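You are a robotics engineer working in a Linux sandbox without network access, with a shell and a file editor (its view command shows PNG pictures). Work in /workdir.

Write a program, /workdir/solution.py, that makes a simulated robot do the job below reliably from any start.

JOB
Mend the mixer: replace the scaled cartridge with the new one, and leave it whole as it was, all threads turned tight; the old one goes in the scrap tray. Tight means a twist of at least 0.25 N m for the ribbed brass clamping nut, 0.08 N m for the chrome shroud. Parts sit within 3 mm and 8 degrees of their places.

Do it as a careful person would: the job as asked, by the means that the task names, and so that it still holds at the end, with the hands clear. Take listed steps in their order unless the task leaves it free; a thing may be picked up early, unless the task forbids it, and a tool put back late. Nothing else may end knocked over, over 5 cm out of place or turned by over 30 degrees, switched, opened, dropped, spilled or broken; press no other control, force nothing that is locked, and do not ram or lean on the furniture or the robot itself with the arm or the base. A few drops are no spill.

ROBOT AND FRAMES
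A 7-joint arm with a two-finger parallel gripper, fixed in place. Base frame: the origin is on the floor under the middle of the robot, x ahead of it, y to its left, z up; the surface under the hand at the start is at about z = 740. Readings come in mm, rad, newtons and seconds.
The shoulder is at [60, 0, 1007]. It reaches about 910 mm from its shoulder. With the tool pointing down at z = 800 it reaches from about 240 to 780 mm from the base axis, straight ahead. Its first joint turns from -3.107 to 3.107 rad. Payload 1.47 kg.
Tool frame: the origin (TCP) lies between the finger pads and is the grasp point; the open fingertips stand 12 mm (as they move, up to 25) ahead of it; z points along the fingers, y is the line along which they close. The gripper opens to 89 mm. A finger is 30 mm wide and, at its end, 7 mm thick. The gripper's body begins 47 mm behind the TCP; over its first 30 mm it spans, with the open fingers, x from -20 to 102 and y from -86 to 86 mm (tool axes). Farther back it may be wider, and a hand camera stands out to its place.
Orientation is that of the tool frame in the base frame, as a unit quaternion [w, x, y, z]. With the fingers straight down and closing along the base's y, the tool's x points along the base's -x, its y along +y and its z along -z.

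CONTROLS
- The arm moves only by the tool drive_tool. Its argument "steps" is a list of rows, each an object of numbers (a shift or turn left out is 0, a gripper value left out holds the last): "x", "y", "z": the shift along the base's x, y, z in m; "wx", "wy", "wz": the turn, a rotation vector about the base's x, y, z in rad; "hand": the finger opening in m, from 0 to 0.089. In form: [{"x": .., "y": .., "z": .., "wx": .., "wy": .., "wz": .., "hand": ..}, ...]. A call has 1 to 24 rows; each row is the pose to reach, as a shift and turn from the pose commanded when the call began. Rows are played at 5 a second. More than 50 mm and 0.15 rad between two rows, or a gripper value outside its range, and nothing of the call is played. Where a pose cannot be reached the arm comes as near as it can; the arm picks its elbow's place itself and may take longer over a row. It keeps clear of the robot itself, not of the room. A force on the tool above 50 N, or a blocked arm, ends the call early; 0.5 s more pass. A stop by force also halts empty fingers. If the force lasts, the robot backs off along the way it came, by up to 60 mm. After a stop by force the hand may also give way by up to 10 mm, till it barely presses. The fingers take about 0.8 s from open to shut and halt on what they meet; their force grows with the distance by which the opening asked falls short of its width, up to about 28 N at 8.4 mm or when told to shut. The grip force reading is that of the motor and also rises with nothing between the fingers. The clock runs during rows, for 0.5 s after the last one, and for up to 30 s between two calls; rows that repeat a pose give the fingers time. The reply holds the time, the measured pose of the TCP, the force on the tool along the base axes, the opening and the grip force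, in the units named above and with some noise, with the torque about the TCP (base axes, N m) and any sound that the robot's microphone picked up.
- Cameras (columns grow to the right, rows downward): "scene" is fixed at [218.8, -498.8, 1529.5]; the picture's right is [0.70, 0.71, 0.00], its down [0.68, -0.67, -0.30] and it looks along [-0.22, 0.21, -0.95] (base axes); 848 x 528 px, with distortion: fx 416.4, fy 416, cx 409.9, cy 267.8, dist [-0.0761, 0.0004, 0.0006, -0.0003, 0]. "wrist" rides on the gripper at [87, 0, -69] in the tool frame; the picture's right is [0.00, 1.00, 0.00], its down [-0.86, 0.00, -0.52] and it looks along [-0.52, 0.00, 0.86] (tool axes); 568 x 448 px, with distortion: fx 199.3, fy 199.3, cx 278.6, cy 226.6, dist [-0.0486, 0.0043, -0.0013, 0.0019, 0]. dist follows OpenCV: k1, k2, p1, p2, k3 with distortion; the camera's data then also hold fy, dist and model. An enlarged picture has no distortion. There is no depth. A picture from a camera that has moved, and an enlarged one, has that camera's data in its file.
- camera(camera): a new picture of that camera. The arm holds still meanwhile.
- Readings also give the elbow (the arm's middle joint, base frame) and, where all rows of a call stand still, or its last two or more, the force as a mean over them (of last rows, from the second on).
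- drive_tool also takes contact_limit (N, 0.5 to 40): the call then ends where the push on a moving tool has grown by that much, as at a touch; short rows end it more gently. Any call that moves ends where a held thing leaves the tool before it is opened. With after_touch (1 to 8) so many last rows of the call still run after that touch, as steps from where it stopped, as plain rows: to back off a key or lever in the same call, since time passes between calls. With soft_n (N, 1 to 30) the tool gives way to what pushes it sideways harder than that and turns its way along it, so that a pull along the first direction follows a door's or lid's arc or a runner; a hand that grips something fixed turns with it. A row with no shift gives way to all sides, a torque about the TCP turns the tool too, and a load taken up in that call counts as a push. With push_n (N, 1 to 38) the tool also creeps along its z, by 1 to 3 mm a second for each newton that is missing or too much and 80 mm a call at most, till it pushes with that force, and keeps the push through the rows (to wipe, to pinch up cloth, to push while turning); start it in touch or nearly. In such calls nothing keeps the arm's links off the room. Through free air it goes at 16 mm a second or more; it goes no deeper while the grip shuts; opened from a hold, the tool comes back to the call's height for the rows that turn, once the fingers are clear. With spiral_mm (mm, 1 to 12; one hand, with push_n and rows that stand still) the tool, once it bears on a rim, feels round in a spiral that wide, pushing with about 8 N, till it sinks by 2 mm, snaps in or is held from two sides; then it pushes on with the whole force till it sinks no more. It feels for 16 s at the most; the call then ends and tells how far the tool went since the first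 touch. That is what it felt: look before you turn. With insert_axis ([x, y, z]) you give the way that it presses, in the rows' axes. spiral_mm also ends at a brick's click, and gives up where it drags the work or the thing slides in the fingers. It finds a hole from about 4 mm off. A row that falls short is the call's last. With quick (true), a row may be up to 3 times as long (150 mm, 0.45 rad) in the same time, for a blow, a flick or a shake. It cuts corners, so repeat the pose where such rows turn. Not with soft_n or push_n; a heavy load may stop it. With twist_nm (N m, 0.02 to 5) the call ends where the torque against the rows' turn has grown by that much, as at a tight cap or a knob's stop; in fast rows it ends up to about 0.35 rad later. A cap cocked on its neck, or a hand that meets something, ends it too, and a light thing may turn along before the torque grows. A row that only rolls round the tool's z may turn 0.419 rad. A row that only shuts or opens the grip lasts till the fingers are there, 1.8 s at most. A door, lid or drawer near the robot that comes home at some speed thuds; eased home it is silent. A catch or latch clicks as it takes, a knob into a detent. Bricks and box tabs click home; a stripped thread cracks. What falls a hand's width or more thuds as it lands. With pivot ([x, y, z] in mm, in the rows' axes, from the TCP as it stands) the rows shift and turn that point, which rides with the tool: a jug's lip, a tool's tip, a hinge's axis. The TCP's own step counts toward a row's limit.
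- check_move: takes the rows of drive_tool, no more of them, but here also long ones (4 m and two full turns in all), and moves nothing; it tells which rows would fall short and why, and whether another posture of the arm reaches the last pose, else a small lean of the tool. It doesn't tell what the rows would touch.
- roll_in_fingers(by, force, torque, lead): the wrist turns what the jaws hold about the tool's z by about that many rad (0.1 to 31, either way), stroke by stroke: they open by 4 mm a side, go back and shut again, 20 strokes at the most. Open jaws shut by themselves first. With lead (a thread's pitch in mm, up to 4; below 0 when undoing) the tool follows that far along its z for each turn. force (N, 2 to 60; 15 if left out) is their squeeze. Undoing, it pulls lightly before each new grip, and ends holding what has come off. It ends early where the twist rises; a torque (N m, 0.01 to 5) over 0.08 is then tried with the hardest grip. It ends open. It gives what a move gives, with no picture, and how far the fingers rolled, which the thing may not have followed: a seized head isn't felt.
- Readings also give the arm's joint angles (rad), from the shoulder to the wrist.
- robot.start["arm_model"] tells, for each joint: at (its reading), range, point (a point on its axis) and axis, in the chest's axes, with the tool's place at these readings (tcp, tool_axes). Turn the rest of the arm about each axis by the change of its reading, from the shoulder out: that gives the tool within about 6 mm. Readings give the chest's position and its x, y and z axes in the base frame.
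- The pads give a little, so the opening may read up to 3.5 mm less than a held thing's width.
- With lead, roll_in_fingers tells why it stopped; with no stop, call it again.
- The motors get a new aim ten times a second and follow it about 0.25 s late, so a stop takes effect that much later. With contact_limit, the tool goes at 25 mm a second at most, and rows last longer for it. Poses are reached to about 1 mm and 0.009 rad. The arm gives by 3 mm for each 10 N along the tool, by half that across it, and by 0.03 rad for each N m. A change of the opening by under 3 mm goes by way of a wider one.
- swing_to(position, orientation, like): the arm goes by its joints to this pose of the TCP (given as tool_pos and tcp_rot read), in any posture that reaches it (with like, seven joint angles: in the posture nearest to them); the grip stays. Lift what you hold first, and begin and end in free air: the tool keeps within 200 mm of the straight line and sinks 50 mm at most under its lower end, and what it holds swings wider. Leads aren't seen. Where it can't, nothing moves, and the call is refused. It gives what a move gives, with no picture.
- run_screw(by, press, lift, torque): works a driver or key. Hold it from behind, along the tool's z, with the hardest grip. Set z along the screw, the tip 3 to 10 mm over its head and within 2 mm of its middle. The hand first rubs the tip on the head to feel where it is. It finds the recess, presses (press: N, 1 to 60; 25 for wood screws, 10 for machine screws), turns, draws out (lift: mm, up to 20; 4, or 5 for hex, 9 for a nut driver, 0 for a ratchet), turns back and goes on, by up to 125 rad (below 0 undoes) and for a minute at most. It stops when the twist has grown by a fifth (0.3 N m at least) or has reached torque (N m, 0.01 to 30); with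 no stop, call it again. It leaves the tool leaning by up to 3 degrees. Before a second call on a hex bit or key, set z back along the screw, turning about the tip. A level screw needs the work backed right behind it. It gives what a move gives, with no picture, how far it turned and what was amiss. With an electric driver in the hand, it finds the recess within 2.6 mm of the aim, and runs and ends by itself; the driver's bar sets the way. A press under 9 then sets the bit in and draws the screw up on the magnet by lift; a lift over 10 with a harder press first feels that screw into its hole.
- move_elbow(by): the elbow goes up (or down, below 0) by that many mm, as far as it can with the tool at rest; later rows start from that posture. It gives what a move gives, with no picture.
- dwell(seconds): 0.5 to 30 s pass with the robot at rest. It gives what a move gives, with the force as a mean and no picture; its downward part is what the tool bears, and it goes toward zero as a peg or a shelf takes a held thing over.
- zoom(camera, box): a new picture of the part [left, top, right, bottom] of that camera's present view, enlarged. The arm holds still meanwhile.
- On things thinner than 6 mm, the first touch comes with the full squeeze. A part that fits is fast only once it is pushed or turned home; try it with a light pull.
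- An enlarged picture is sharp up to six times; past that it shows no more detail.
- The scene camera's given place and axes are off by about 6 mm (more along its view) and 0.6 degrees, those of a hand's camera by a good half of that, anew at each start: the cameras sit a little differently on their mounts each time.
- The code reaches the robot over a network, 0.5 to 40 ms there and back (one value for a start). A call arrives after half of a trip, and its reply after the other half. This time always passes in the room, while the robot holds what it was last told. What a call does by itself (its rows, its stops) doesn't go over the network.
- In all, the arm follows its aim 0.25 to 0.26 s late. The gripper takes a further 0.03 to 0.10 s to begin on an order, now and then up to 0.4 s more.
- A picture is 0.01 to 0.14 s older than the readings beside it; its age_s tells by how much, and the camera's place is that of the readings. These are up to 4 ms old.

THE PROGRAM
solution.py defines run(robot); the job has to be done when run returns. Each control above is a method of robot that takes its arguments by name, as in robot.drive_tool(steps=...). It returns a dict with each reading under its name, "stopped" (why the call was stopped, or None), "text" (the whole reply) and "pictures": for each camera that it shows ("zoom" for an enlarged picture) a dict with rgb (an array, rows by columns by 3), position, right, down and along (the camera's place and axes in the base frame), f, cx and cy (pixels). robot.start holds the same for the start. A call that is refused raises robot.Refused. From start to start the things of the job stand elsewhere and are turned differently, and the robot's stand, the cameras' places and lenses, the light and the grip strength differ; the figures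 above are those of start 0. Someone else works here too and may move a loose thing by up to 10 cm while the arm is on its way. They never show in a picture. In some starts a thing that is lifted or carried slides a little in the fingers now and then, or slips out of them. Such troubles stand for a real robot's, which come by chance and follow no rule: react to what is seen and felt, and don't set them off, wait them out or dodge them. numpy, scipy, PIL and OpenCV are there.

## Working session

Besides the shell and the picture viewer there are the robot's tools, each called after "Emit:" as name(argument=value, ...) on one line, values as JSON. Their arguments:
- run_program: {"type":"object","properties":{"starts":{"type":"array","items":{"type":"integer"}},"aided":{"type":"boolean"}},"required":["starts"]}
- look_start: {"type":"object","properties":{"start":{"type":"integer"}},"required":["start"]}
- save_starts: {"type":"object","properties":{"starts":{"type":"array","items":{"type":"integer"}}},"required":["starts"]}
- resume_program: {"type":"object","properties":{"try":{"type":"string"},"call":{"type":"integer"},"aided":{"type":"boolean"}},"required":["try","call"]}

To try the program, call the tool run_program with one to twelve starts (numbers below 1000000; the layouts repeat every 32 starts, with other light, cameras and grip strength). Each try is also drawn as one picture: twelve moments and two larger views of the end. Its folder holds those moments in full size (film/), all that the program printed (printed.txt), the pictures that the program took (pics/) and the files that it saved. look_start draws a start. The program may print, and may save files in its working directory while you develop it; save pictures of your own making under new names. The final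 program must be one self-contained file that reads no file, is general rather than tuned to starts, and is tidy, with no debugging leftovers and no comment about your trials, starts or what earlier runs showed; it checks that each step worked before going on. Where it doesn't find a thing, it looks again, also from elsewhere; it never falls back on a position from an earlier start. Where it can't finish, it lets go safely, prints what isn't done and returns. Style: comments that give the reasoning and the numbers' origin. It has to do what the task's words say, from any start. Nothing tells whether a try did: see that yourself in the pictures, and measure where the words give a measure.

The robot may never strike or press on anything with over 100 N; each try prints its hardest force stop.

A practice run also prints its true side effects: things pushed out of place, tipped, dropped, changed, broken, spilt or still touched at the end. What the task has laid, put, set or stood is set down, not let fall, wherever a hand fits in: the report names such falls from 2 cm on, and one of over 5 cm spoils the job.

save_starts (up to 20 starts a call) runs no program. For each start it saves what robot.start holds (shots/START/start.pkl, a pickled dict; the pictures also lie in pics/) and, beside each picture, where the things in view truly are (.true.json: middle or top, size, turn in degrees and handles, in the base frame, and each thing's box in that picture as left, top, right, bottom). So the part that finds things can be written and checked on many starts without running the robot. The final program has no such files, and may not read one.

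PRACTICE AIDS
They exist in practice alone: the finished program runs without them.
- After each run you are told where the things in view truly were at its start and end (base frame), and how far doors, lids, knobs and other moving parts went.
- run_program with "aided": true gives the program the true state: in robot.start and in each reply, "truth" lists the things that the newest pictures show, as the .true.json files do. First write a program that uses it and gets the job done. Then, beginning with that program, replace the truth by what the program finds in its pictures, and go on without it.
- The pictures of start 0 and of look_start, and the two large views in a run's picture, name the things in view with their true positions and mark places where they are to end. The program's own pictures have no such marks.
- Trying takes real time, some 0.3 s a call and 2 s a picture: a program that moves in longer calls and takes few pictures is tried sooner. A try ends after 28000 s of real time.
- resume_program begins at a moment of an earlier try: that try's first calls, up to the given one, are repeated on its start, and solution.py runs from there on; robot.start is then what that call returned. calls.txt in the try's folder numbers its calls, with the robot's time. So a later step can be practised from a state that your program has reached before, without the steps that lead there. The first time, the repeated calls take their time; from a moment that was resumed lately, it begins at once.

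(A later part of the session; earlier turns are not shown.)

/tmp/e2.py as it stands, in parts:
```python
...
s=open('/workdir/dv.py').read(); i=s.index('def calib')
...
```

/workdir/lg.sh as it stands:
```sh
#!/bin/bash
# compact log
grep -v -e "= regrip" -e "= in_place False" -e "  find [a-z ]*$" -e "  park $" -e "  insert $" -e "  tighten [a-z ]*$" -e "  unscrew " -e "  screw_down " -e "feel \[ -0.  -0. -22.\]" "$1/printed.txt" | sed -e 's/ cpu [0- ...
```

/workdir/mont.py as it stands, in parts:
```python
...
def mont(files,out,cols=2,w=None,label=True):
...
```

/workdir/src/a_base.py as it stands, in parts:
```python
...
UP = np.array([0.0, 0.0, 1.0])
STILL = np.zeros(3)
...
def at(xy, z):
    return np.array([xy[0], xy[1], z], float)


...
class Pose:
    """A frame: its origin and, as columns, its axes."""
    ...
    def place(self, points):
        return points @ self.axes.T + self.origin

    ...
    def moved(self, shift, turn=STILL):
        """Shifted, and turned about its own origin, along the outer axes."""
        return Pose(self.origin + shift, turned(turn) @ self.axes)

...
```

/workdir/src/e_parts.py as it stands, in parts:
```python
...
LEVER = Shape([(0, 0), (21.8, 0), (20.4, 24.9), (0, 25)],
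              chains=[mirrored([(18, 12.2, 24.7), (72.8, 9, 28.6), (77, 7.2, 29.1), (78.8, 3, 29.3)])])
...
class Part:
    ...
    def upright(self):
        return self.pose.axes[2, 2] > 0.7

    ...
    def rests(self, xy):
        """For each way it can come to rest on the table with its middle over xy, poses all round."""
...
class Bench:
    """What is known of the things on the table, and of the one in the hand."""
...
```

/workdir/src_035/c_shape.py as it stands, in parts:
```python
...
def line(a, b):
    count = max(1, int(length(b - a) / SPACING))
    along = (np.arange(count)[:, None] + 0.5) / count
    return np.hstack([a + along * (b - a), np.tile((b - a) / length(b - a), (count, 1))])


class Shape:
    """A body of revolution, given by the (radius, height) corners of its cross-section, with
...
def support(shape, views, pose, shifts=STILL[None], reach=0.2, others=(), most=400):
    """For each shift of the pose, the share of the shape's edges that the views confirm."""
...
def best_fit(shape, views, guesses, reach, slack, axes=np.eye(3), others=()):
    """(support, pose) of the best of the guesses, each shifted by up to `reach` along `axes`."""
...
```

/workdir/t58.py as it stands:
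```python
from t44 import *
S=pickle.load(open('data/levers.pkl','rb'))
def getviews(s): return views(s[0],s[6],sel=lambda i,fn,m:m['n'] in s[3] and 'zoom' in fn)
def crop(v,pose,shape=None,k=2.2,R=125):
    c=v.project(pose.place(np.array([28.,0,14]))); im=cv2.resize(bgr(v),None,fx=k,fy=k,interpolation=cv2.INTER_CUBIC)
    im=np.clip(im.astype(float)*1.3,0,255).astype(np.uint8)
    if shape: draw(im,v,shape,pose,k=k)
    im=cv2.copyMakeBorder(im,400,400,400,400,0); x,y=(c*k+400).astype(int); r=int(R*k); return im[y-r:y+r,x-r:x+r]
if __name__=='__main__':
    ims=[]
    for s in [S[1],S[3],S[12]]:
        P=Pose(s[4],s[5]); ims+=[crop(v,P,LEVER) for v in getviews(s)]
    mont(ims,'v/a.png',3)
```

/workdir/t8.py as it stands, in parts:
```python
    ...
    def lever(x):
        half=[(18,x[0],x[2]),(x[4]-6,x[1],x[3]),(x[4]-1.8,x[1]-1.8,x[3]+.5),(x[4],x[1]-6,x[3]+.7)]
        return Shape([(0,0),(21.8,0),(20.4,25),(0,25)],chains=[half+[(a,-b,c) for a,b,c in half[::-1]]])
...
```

View /workdir/v/a.png

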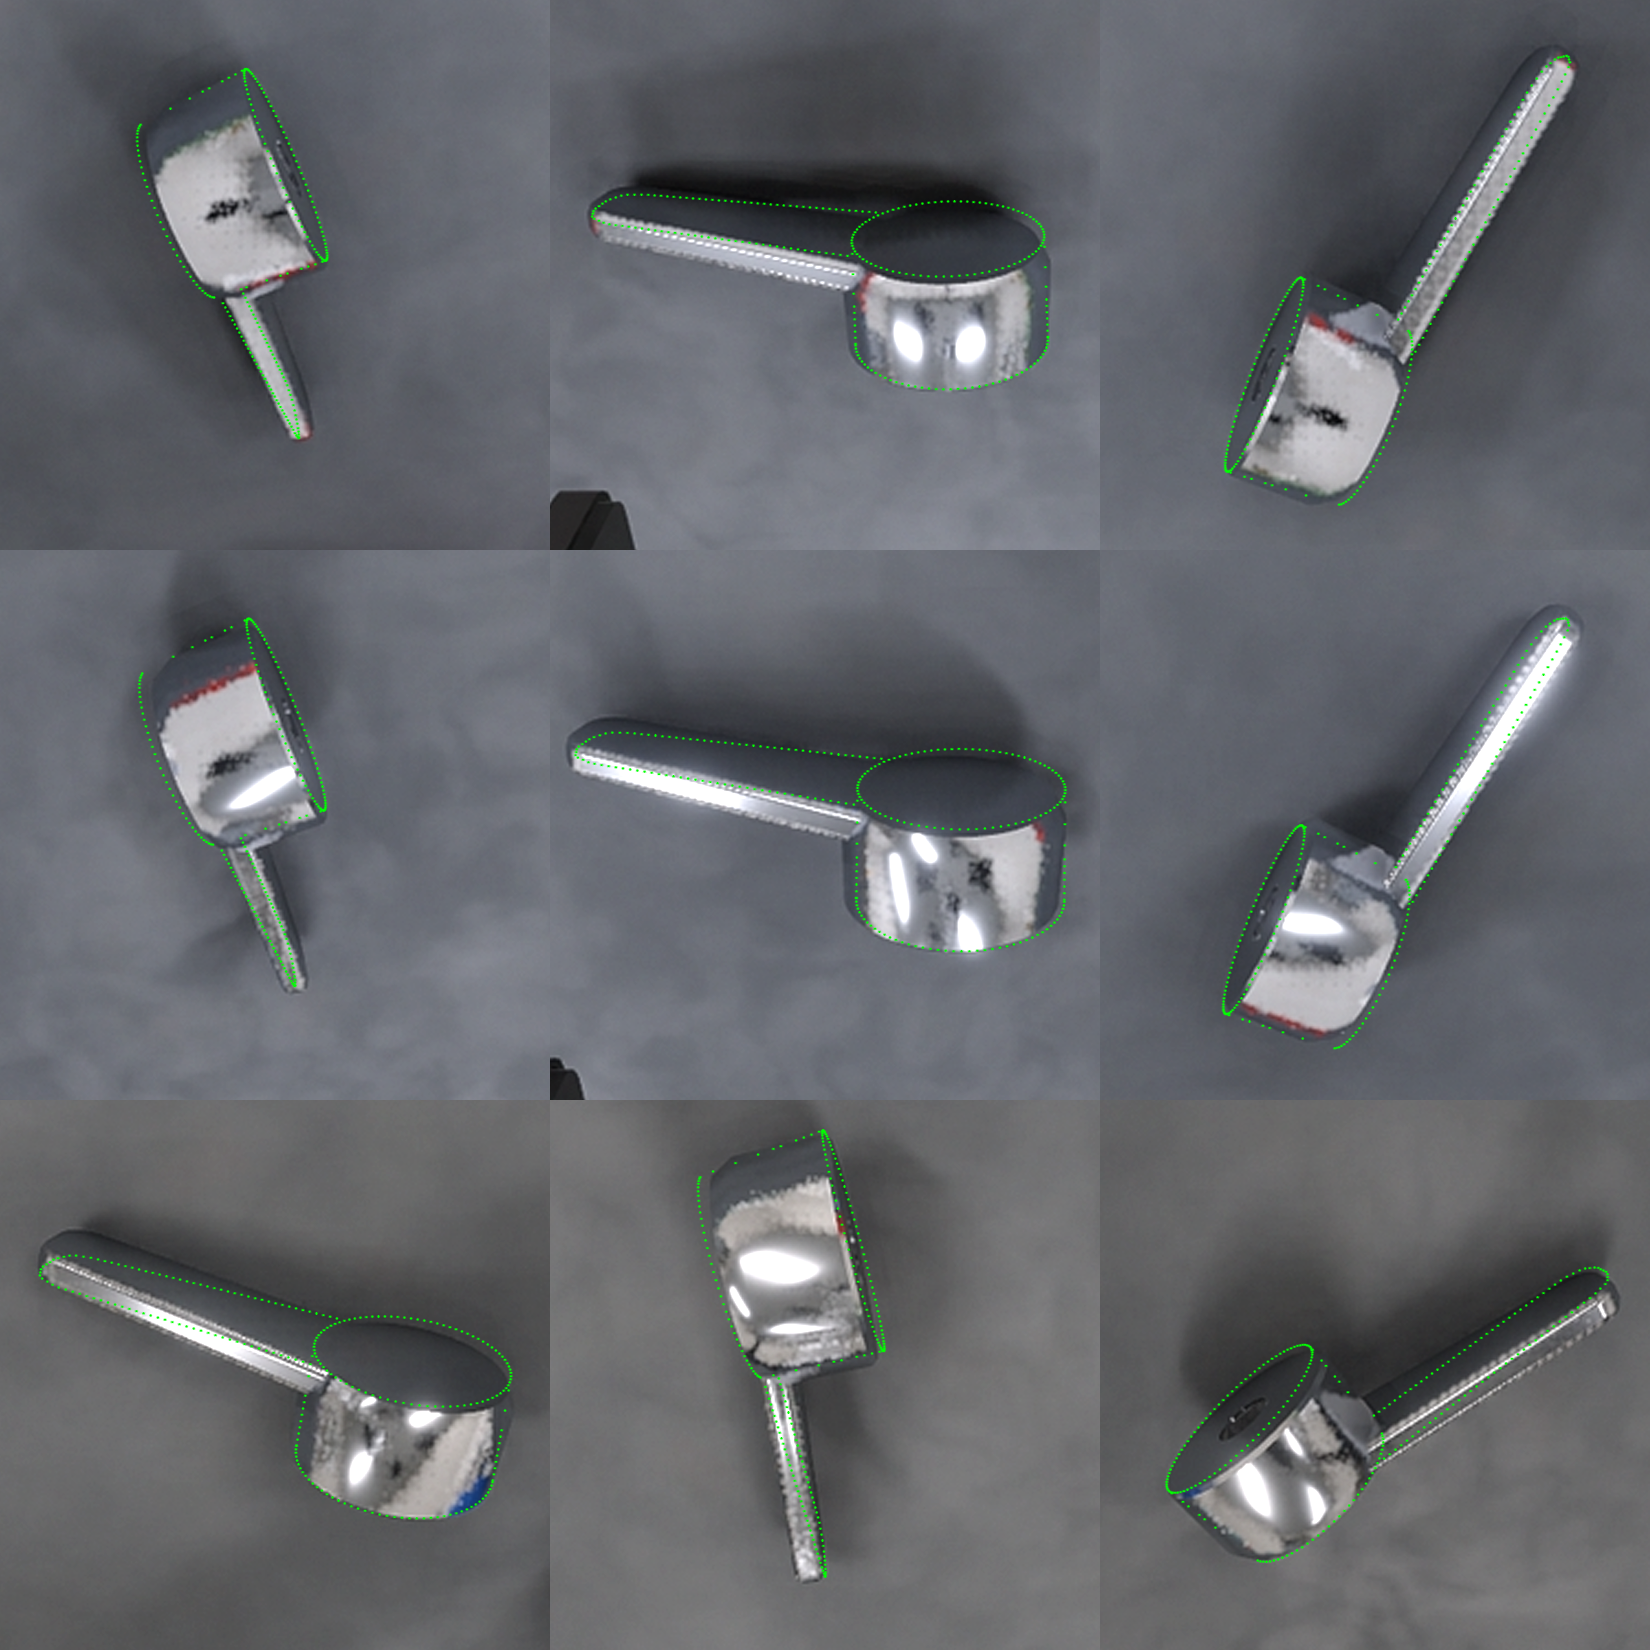

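```bash
cd /workdir && cat > t59.py <<'EOF'
from t58 import *
import copy
sets=[(getviews(s),Pose(s[4],s[5]),s) for s in S if s[2]['tilt']==90 and s[0]!='026_start5']
def flank(p,sign):
    zt0,zt1,zb0,zb1,y0,y1,r0,z0,r1,z1,xe=p
    arc=lambda r,z:[(r*math.cos(a),r*math.sin(a),z) for a in np.linspace(0.45,2.7,9)]
    ch=[[(19,y0,zt0),(xe,y1,zt1),(xe,y1,zb1),(19,y0,zb0)],arc(r0,z0),arc(r1,z1)]
    sh=copy.copy(LEVER); sh.fixed=np.vstack([line(np.array(a),np.array(b)) for c in ch for a,b in zip(c,c[1:])])*[1,sign,1,1,sign,1]
    sh.solid=Shape([(0,0),(20.5,0.5),(18.5,22),(0,23)]).solid; sh.section=np.array([(0,0),(1,0),(1,1),(0,1.)])
    return sh
def rest(s,P):
    c=np.array(s[2]['centre'],float); ways=list(Bench().lever.rests(c[:2])); w=ways[2] if ways[2][0].axes[2,1]*P.axes[2,1]>0 else ways[3]
    q=w[0]; q=Pose.upright([0,0],0,math.radians(s[2]['yaw']+180)-q.yaw)@q
    return q.moved(at(c[:2]-q.place(np.array([28.6,0,16]))[:2],0))
poses=[rest(s,P) for g,P,s in sets]
p=np.array([25.5,30,19.5,24,12.2,9,21.8,0,20.4,23,76])
def score(p): return [support(flank(p,np.sign(P.axes[2,1])),g,P,reach=0.3)[0] for (g,_,s),P in zip(sets,poses)]
for it in range(3):
    poses=[best_fit(flank(p,np.sign(P.axes[2,1])),g,[P.moved(STILL,UP*t) for t in (-.04,-.02,0,.02,.04)],[3,3,0],[2,2,0,0,0,0.05])[1] for (g,_,s),P in zip(sets,poses)]
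    for i in range(len(p)):
        if i==7: continue
        ds=np.arange(-2,2.1,0.5); sc=[np.mean(score(p+d*np.eye(len(p))[i])) for d in ds]; p[i]+=ds[np.argmax(sc)]
    print(p,np.round(score(p),2),flush=True)
print([ (P.place(np.array([28.6,0,16]))-s[2]['centre']).round(1) for P,(g,_,s) in zip(poses,sets)])
ims=[]
for k in (0,4,5): ims+=[crop(v,poses[k],flank(p,np.sign(poses[k].axes[2,1]))) for v in sets[k][0]]
mont(ims,'v/a.png',3)
EOF
time python3 t59.py
```

```text
[24.  30.  18.  25.  12.7  8.5 22.3  0.  19.9 23.5 75.5] [0.84 0.85 0.83 0.85 0.76 0.8  0.84]
[24.  30.5 17.5 25.  13.7  8.  22.3  0.  19.9 23.5 75.5] [0.84 0.86 0.84 0.87 0.78 0.81 0.85]
[24.  30.5 17.5 25.  13.7  8.5 22.3  0.  19.9 23.5 75.5] [0.85 0.86 0.84 0.87 0.79 0.81 0.85]
[array([-0.1,  0.2,  0.1]), array([ 0.5, -0.8,  0.1]), array([ 0.4, -0.4,  0.1]), array([ 0. , -0.1,  0.1]), array([ 0. , -0.2,  0.1]), array([-0. , -0.3,  0.1]), array([0.9, 0.2, 0.2])]
real	0m20.286s
user	0m19.634s
sys	0m0.847s
```

View /workdir/v/a.png

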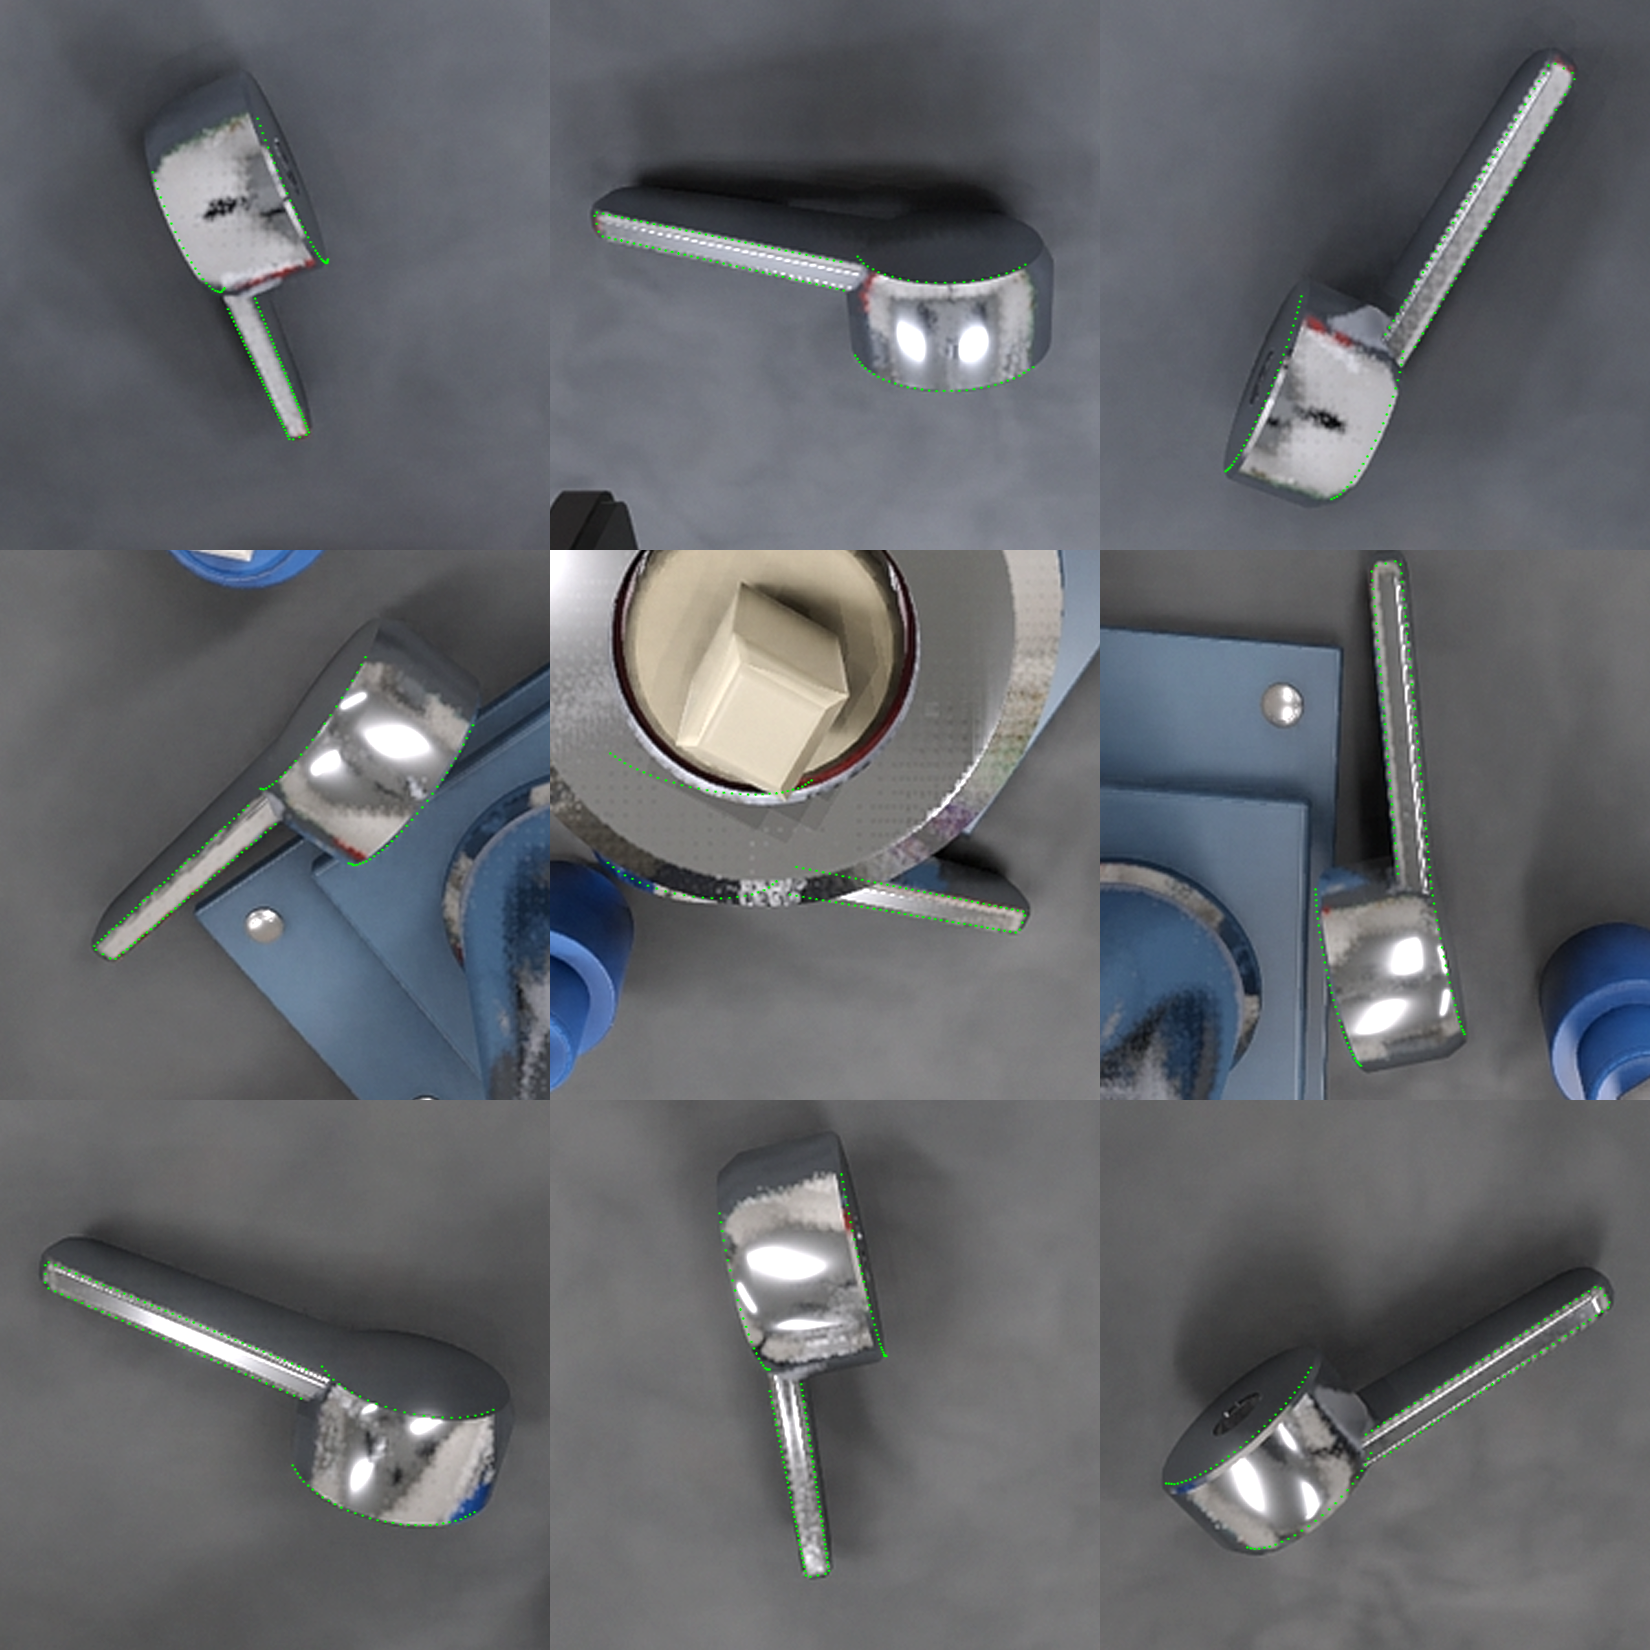

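```bash
cd /workdir && ./lg.sh runs/036_start2 170 | grep -v -e swing -e "turn " -e "Tz:" -e "feel \[0. 0. 8.\]" -e "the part slipped" -e "= find_tray" -e "^ *File" | sed -n 1,260p | cut -c1-150 | awk 'NR>52' | grep -v -e "put_on" | head -150
```

```text
 452.3 #194 scrap scaled cartridge False
 466.3 #200 = look_on_mixer scaled cartridge 0.59 [350. -514.8 820.4] yaw 91.8 tilt 0.0 | err [-0. 0.7 -0.1] ttilt 0 dyaw 0.8
 483.3 #206 = pick op 23.4 tool [349.8 -515. 881.] tilt 0 roll -0.05
 492.1 #210 = look_in_hand 0.57 grip [-0. 0. 58.6] [57.9 -466.2 900.8] yaw 63.7 tilt 0.1 | err [-0.4 0.2 2.3] ttilt 0 dyaw 1.7
 503.8 #215 = set_down [56.2 -535.8 802.6] tilt 0 J [-1.24, 0.38, -0.37, 1.92, 0.18, 0.88, -0.12]
 503.8 #215 scrap scaled cartridge False
 517.8 #221 = look_on_table scaled cartridge 0.65 [55.4 -535.9 744.6] yaw 61.9 tilt 0.5 | err [0.3 0.5 0.] ttilt 0 dyaw 0.9
 545.8 #230 = look_on_table new cartridge 0.73 [274.3 -604.5 740.] yaw -90.0 tilt 0.0 | err [0.3 0. -0.5] ttilt 0 dyaw 1.0
 565.2 #234 = pick op 23.9 tool [274.7 -604.1 800.7] tilt 0 roll -0.46
 573.2 #237 DROPPED new cartridge [291.8 -587. 905.1]
 573.2 #237 free_hand 
 590.2 #245 = candidates [array([251., -529.])]
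 609.6 #254 = look_on_table new cartridge 0.69 [245.2 -565.1 757.2] yaw 174.0 tilt 90.0 | err [0.5 -0.6 -0.5] ttilt 90 dyaw 92.0
 634.8 #257 = pick op 72.7 tool [245.5 -529.5 768.4] tilt 15 roll 1.60
 639.4 #259 = look_in_hand 0.76 grip [-0.5 -35.5 11.2] [245.3 -565.1 845.6] yaw 174.0 tilt 90.0 | err [0.7 -0.7 -0.] ttilt 90 dyaw 93.0
 662.9 #268 = set_down [552.5 -323.2 768.1] tilt 15 J [-0.59, 0.69, 0.1, 1.4, -0.25, 1.26, -0.61]
 676.0 #274 = look_on_table new cartridge 0.72 [543. -289.3 757.4] yaw -168.0 tilt 90.0 | err [-2.2 -0.1 -0.9] ttilt 90 dyaw -89.0
 694.9 #277 = pick op 34.2 tool [552.2 -335.6 773.6] tilt 25 roll 0.56
 699.6 #279 = look_in_hand 0.76 grip [-36. 0.3 33.8] [542.7 -289.9 848.7] yaw -167.8 tilt 89.9 | err [-1.6 -0.8 0.4] ttilt 90 dyaw -87.8
 718.2 #286 = set_down [458.5 -354. 788.] tilt 63 J [-0.66, 0.49, -0.08, 2.69, -0.02, -1.14, 0.03]
 735.1 #293 = look_on_table new cartridge 0.74 [470.6 -364. 740.] yaw 25.0 tilt 0.0 | err [-0. 0.6 -0.5] ttilt 0 dyaw 2.0
 753.2 #298 = pick op 24.0 tool [471.1 -364. 800.5] tilt 0 roll -2.02
 768.8 #302 = look_in_hand 0.60 grip [0.3 0.2 58.3] [349.3 -513.9 914.] yaw 89.0 tilt 0.2 | err [0.3 0.5 1.5] ttilt 0 dyaw 1.0
 782.3 #309 feel [-0. -0. -20.5] -> True went [0.4 -0.6 -14.4] F [-0.4 0. 0.]
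 783.5 #310 rest {'push_n': 15} went [0.1 -0.4 -0.1] F [-1.4 2.8 9.9] | clock: 783.5
 783.5 #310 = insert [350.6 -515.5 822.] yaw 90.1 tilt 0.4 | err [0.4 0. 1.5] ttilt 0 dyaw 1.1
 799.4 #319 = look_on_mixer new cartridge 0.72 [350.5 -515.3 820.7] yaw 89.8 tilt 0.0 | err [0.5 0.2 0.2] ttilt 0 dyaw 0.8
 799.4 #319 = in_place True
 811.4 #323 = look_on_table slip washer 0.97 [363.8 -319.9 740.] yaw 51.0 tilt 0.0 | err [-0.2 0.1 0.7] ttilt 0
 821.8 #326 = pick op 33.4 tool [363.9 -320. 765.5] tilt 0 roll 1.15
 831.1 #330 = look_in_hand 0.74 grip [-0. -0.1 25.5] [350.1 -515.8 910.1] yaw 0.5 tilt 0.3 | err [0.1 0.2 0.8] ttilt 0
 845.3 #339 feel [-0. -0. -19.9] -> True went [0. -0.8 -15.9] F [-0.3 0.3 0.2]
 845.3 #339 = insert [349.8 -514.7 854.] yaw 0.0 tilt 0.3 | err [-0.2 0.3 -0.3] ttilt 0
 855.2 #345 = look_on_mixer slip washer 0.85 [349.8 -514.6 853.8] yaw 0.3 tilt 0.0 | err [-0.2 0.4 0.5] ttilt 0
 855.2 #345 = in_place True
 864.1 #350 = look_on_table clamping nut 0.82 [232.4 -379.5 772.9] yaw -110.3 tilt 180.0 | err [0.4 0.5 0.5] ttilt 180
 879.8 #353 = pick op 47.8 tool [223.7 -383.6 775.8] tilt 25 roll 0.86
 884.4 #355 = look_in_hand 0.80 grip [-7.4 -0.2 6.2] [231.8 -379.1 860.9] yaw -110.3 tilt 180.0 | err [-0.2 -0.1 0.5] ttilt 180
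 910.6 #366 = set_down [473.5 -274. 773.8] tilt 63 J [-0.53, 0.47, -0.06, 2.81, -0.01, -1.23, 0.02]
 920.8 #371 = look_on_table clamping nut 0.57 [495.8 -300.1 763.9] yaw -37.1 tilt 90.0 | err [-0.3 -0.1 0.9] ttilt 90
 941.7 #378 = pick op 32.5 tool [490.9 -278.4 793.2] tilt 25 roll 2.10
 946.2 #380 = look_in_hand 0.83 grip [0.8 -16.5 31.7] [495.8 -300.2 853.] yaw -43.2 tilt 90.0 | err [0.7 -0.2 2.] ttilt 90
 959.7 #385 = set_down [387.7 -250.6 792.3] tilt 25 J [-0.26, -0.12, -0.3, 2.59, -0.82, 0.53, 1.61]
 967.0 #390 = look_on_table clamping nut 0.61 [405.4 -263.2 763.9] yaw 6.5 tilt 90.0 | err [-1. 1. 0.9] ttilt 90
 987.8 #397 = pick op 46.3 tool [377.3 -265.9 778.6] tilt 25 roll 1.19
 992.4 #399 = look_in_hand 0.51 grip [-12.6 -0.3 27.4] [400.1 -263.4 846.5] yaw 6.8 tilt 69.5 | err [-5.2 -1.1 1.3] ttilt 90
1011.1 #406 = set_down [362.4 -337.2 768.4] tilt 45 J [-0.81, 0.08, -0.03, 2.84, -0.01, -0.56, 0.01]
1020.8 #411 = look_on_table clamping nut 0.75 [366.3 -340.5 772.9] yaw 132.0 tilt 180.0 | err [-3.7 4.5 -7.5] ttilt 160 (stale)
1034.8 #414 = pick op 46.4 tool [375.7 -343.6 776.2] tilt 25 roll -0.31
1039.4 #416 = look_in_hand 0.83 grip [-7.7 -0. 6.5] [366.6 -340.3 861.1] yaw 132.0 tilt 179.9 | err [-0.4 -0.3 0.6] ttilt 180
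1057.5 #423 = set_down [473.5 -273.8 774.3] tilt 63 J [-0.42, 0.47, -0.17, 2.81, -0.03, -1.23, 0.09]
1067.5 #428 = look_on_table clamping nut 0.57 [502.3 -292.9 763.9] yaw -33.4 tilt 90.0 | err [-0.5 0.2 0.9] ttilt 90
1083.7 #432 = pick op 32.8 tool [495.9 -271.9 793.7] tilt 25 roll 1.92
1088.2 #434 = look_in_hand 0.91 grip [0.3 -16.3 32.6] [501.1 -292.5 852.] yaw -45.9 tilt 90.0 | err [0.4 0.5 1.] ttilt 90
1103.1 #440 = set_down [387.9 -250.6 793.3] tilt 25 J [-0.08, -0.13, -0.48, 2.6, -0.85, 0.54, 1.62]
1111.4 #446 = look_on_table clamping nut 0.61 [405.8 -263.6 763.9] yaw 6.0 tilt 90.0 | err [-0.6 0.6 0.9] ttilt 90
1134.0 #455 = pick op 46.3 tool [378.5 -266.8 779.1] tilt 25 roll 1.19
1138.6 #457 = look_in_hand 0.43 grip [-18.5 1.4 25.6] [405.5 -262.6 851.5] yaw 2.9 tilt 90.0 | err [0.1 0.6 0.5] ttilt 90
1161.0 #465 = set_down [478.8 -353.4 769.] tilt 63 J [-0.67, 0.51, -0.03, 2.64, 0.0, -1.11, 0.01]
1171.1 #470 = look_on_table clamping nut 0.82 [490.8 -362.9 772.9] yaw 139.7 tilt 180.0 | err [-0.2 0.1 0.5] ttilt 180
1184.1 #473 = pick op 46.6 tool [500.5 -364.9 775.4] tilt 25 roll -0.37
1188.7 #475 = look_in_hand 0.83 grip [-7.9 -0.1 5.8] [491.2 -363.6 862.2] yaw 139.6 tilt 179.9 | err [0.2 0.4 0.8] ttilt 180
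1207.0 #482 = set_down [474.1 -274.2 773.9] tilt 63 J [-0.44, 0.48, -0.16, 2.8, -0.03, -1.24, 0.08]
1217.3 #487 = look_on_table clamping nut 0.59 [503.2 -292.8 763.9] yaw -32.6 tilt 90.0 | err [0.3 1.1 0.9] ttilt 90
1234.8 #492 = pick op 32.7 tool [496.8 -272.5 794.2] tilt 25 roll 2.00
1239.4 #494 = look_in_hand 0.91 grip [-0.6 -16.4 33.5] [503.1 -292.2 850.9] yaw -138.6 tilt 90.0 | err [0.2 0.7 -0.1] ttilt 90
1253.5 #499 = set_down [387.8 -251. 794.5] tilt 25 J [-0.08, -0.13, -0.48, 2.6, -0.86, 0.54, 1.64]
1266.1 #509 = look_on_table clamping nut 0.59 [404.9 -262.9 763.9] yaw 6.9 tilt 90.0 | err [-0.5 0.1 0.9] ttilt 90
1290.4 #519 = pick op 46.2 tool [377.2 -266.8 779.2] tilt 25 roll 1.18
1295.0 #521 = look_in_hand 0.45 grip [-18.7 -0.3 25.4] [404.1 -263.9 851.8] yaw 3.4 tilt 90.0 | err [-0.2 0.1 0.8] ttilt 90
1317.0 #529 = set_down [478.1 -354.8 769.] tilt 63 J [-0.53, 0.51, -0.19, 2.64, -0.05, -1.11, 0.11]
1327.3 #534 = look_on_table clamping nut 0.81 [490.2 -365.3 772.9] yaw 140.0 tilt 180.0 | err [0.2 -0.3 0.4] ttilt 180
1342.3 #538 = pick op 46.2 tool [500.5 -367.4 775.2] tilt 25 roll -0.26
1346.9 #540 = look_in_hand 0.84 grip [-8.5 -0. 6.] [491. -364.7 861.4] yaw 140.0 tilt 180.0 | err [-0. 0.3 1.] ttilt 180
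1366.1 #548 = set_down [474.2 -274.3 774.5] tilt 63 J [-0.58, 0.47, 0.0, 2.8, 0.01, -1.23, -0.0]
1376.3 #553 = look_on_table clamping nut 0.55 [502.2 -293.3 763.9] yaw -32.8 tilt 90.0 | err [0.3 0.6 -0.1] ttilt 90
1395.0 #559 = candidates [array([488., -286.])]
1403.9 #563 = look_on_table clamping nut 0.56 [501.4 -294.4 763.9] yaw -32.6 tilt 90.0 | err [-0.4 -0.5 -0.1] ttilt 90
1419.9 #568 = pick op 32.4 tool [494.8 -273.8 793.3] tilt 25 roll 2.01
1424.5 #570 = look_in_hand 0.92 grip [-2.9 -16.2 35.7] [501.2 -292.6 847.5] yaw 55.5 tilt 89.8 | err [0.4 0.2 0.6] ttilt 91
1438.3 #575 = set_down [388.2 -252.1 797.5] tilt 25 J [-0.12, -0.13, -0.45, 2.6, -0.85, 0.54, 1.62]
1450.2 #584 = look_on_table clamping nut 0.53 [405. -266.5 763.9] yaw 5.5 tilt 90.0 | err [0.6 -0.1 -0.1] ttilt 90
1477.0 #595 = pick op 47.7 tool [377.5 -268.9 778.7] tilt 25 roll 1.19
1481.6 #597 = look_in_hand 0.45 grip [-18.8 -0.2 22.8] [404.1 -267.2 854.3] yaw 2.7 tilt 90.0 | err [-0.3 0.2 2.3] ttilt 90
1504.2 #605 = set_down [459.7 -336.4 768.] tilt 63 J [-0.76, 0.48, 0.06, 2.73, 0.0, -1.17, -0.03]
1514.4 #610 = look_on_table clamping nut 0.79 [471.1 -345.8 772.9] yaw 140.2 tilt 180.0 | err [0.1 0.2 0.5] ttilt 180
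1531.2 #616 = pick op 47.2 tool [478.9 -352.3 776.2] tilt 25 roll -0.02
1535.8 #618 = look_in_hand 0.80 grip [-7.8 0.2 6.3] [471.6 -346.7 861.5] yaw 140.3 tilt 179.8 | err [0.6 -0.7 0.] ttilt 180
1552.7 #625 = set_down [473.9 -273.6 774.2] tilt 63 J [-0.45, 0.47, -0.14, 2.8, -0.03, -1.23, 0.07]
1562.9 #630 = look_on_table clamping nut 0.55 [502.4 -293.2 763.9] yaw -33.2 tilt 90.0 | err [-0.4 -0.2 -0.1] ttilt 90
1580.4 #636 = candidates [array([489., -284.])]
1589.2 #640 = look_on_table clamping nut 0.55 [502.7 -292.6 763.9] yaw -32.4 tilt 90.0 | err [-0.2 0.2 -0.1] ttilt 90
1609.0 #646 = candidates [array([487., -282.])]
1620.3 #651 = look_on_table clamping nut 0.56 [502.7 -292.5 763.9] yaw -32.8 tilt 90.0 | err [-0.1 0.4 -0.1] ttilt 90
1638.5 #657 = candidates [array([486., -286.])]
1650.8 #663 = candidates [array([490., -281.])]
1667.5 #670 = candidates []
1680.3 #676 = candidates [array([490., -277.])]
1698.3 #683 = pick op 32.7 tool [496.3 -271.6 793.2] tilt 25 roll 2.26
1702.8 #685 = look_in_hand 0.94 grip [0.2 -16.5 31.8] [502.5 -291.4 851.7] yaw -96.0 tilt 89.9 | err [0.7 0.6 0.7] ttilt 90
1717.1 #690 = set_down [387.8 -251. 792.5] tilt 25 J [-0.83, -0.13, 0.27, 2.62, -0.73, 0.47, 1.54]
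1717.1 #690 GAVE UP clamping nut it did not work in fourteen goes
1725.7 #695 = look_on_table stop ring 0.91 [269.8 -439.4 740.] yaw 34.5 tilt 0.0 | err [-0.2 0.6 0.5] ttilt 0
1741.8 #700 = pick op 32.8 tool [269.5 -439.8 766.3] tilt 0 roll -2.59
1750.3 #704 = look_in_hand 0.65 grip [0.3 -0.1 25.2] [350.1 -514.6 911.6] yaw 0.3 tilt 0.2 | err [0.1 0.4 1.1] ttilt 0
1764.1 #713 feel [-0. -0. -9.2] -> True went [0.3 -0.6 -8.] F [-0.4 0.3 2.8]
1764.1 #713 = insert [350.7 -515.8 860.2] yaw 0.3 tilt 0.2 | err [0.7 0.2 0.7] ttilt 0
1774.2 #719 = look_on_mixer stop ring 0.00 [350.2 -514.7 863.] yaw 0.3 tilt 0.0 | err [0.2 1.3 4.5] ttilt 0
1792.9 #726 = candidates []
1800.6 #730 = look_on_mixer stop ring 0.00 [350.2 -514.7 863.] yaw 0.3 tilt 0.0 | err [0.2 1.3 4.5] ttilt 0
1820.4 #737 = candidates []
1835.3 #745 = candidates []
1848.2 #752 = candidates []
1865.8 #761 = candidates []
1878.7 #767 = candidates []
1878.7 #767 GAVE UP stop ring the stop ring was not found
1889.0 #773 = look_on_table shroud 0.72 [206.5 -281.9 767.] yaw -57.7 tilt 90.0 | err [-0.1 0.2 -0.] ttilt 90
1903.9 #778 = pick op 54.5 tool [203.6 -251.9 796.5] tilt 25 roll 1.87
1908.5 #780 = look_in_hand 0.61 grip [-0.2 -27.7 32.3] [207.3 -282.2 855.6] yaw -15.9 tilt 90.0 | err [0.7 -0.1 0.6] ttilt 90
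1925.5 #788 = set_down [194.5 -312.9 796.4] tilt 25 J [-1.11, -0.36, 0.06, 2.85, -0.72, 0.5, 1.56]
1932.9 #793 = look_on_table shroud 0.69 [213.6 -337.2 767.] yaw -23.7 tilt 90.0 | err [-0.5 -0.2 -0.] ttilt 90
1953.5 #799 = pick op 53.0 tool [179.3 -321.9 780.6] tilt 25 roll 1.13
1958.0 #801 = look_in_hand 0.59 grip [-28.4 -0.1 27.7] [212.8 -337.5 855.5] yaw -33.1 tilt 90.0 | err [-0.3 -0.5 0.5] ttilt 90
1982.5 #810 = set_down [577.2 -238.4 778.9] tilt 63 J [-0.45, 0.52, 0.01, 2.58, -0.01, -1.06, 0.0]
1992.7 #815 = look_on_table shroud 0.75 [589.4 -244.4 740.] yaw 155.5 tilt 0.0 | err [0.4 0.6 0.3] ttilt 0
2004.6 #819 = pick op 53.1 tool [589.2 -244.8 780.5] tilt 0 roll -0.73
2017.6 #824 = look_in_hand 0.64 grip [0.3 -0.2 50.2] [350.6 -513.7 901.1] yaw 0.2 tilt 0.1 | err [-0.5 -0.7 0.5] ttilt 0
2034.1 #833 feel [-0. -0. -42.1] -> True went [-0.4 -0.8 -35.2] F [-0.3 -0.9 0.6]
2034.1 #833 = insert [350.1 -515.5 822.9] yaw 0.2 tilt 0.1 | err [0. -0.5 0.3] ttilt 0
2068.5 #848 = tighten True
2080.1 #855 = look_on_mixer shroud 0.71 [349.9 -514.9 820.] yaw 0.3 tilt 0.0 | err [-0.1 0.1 0.4] ttilt 0
2080.1 #855 = in_place True
2097.8 #864 = look_on_table lever 0.66 [344.8 -441.7 740.] yaw 10.7 tilt 0.0 | err [-0.1 -0.4 0.] ttilt 0 dyaw -0.3
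2138.1 #869 feel [-30. -5.9 -84.] -> True went [-28.8 -4.9 -80.8] F [1. 4. 4.]
lever: the fingers met something on their way to the lever
2138.1 #869 free_hand 
2143.6 #871 feel SHORT [0. 0. 79.6] went [1.6 -3.9 80.9] | clock: 2143.6 / tool_pos: [355.4, -438.9, 851.9] / tcp_rot: [0.016, 0.98, 0.096, -0.173] / 
Traceback (most recent call last):
```

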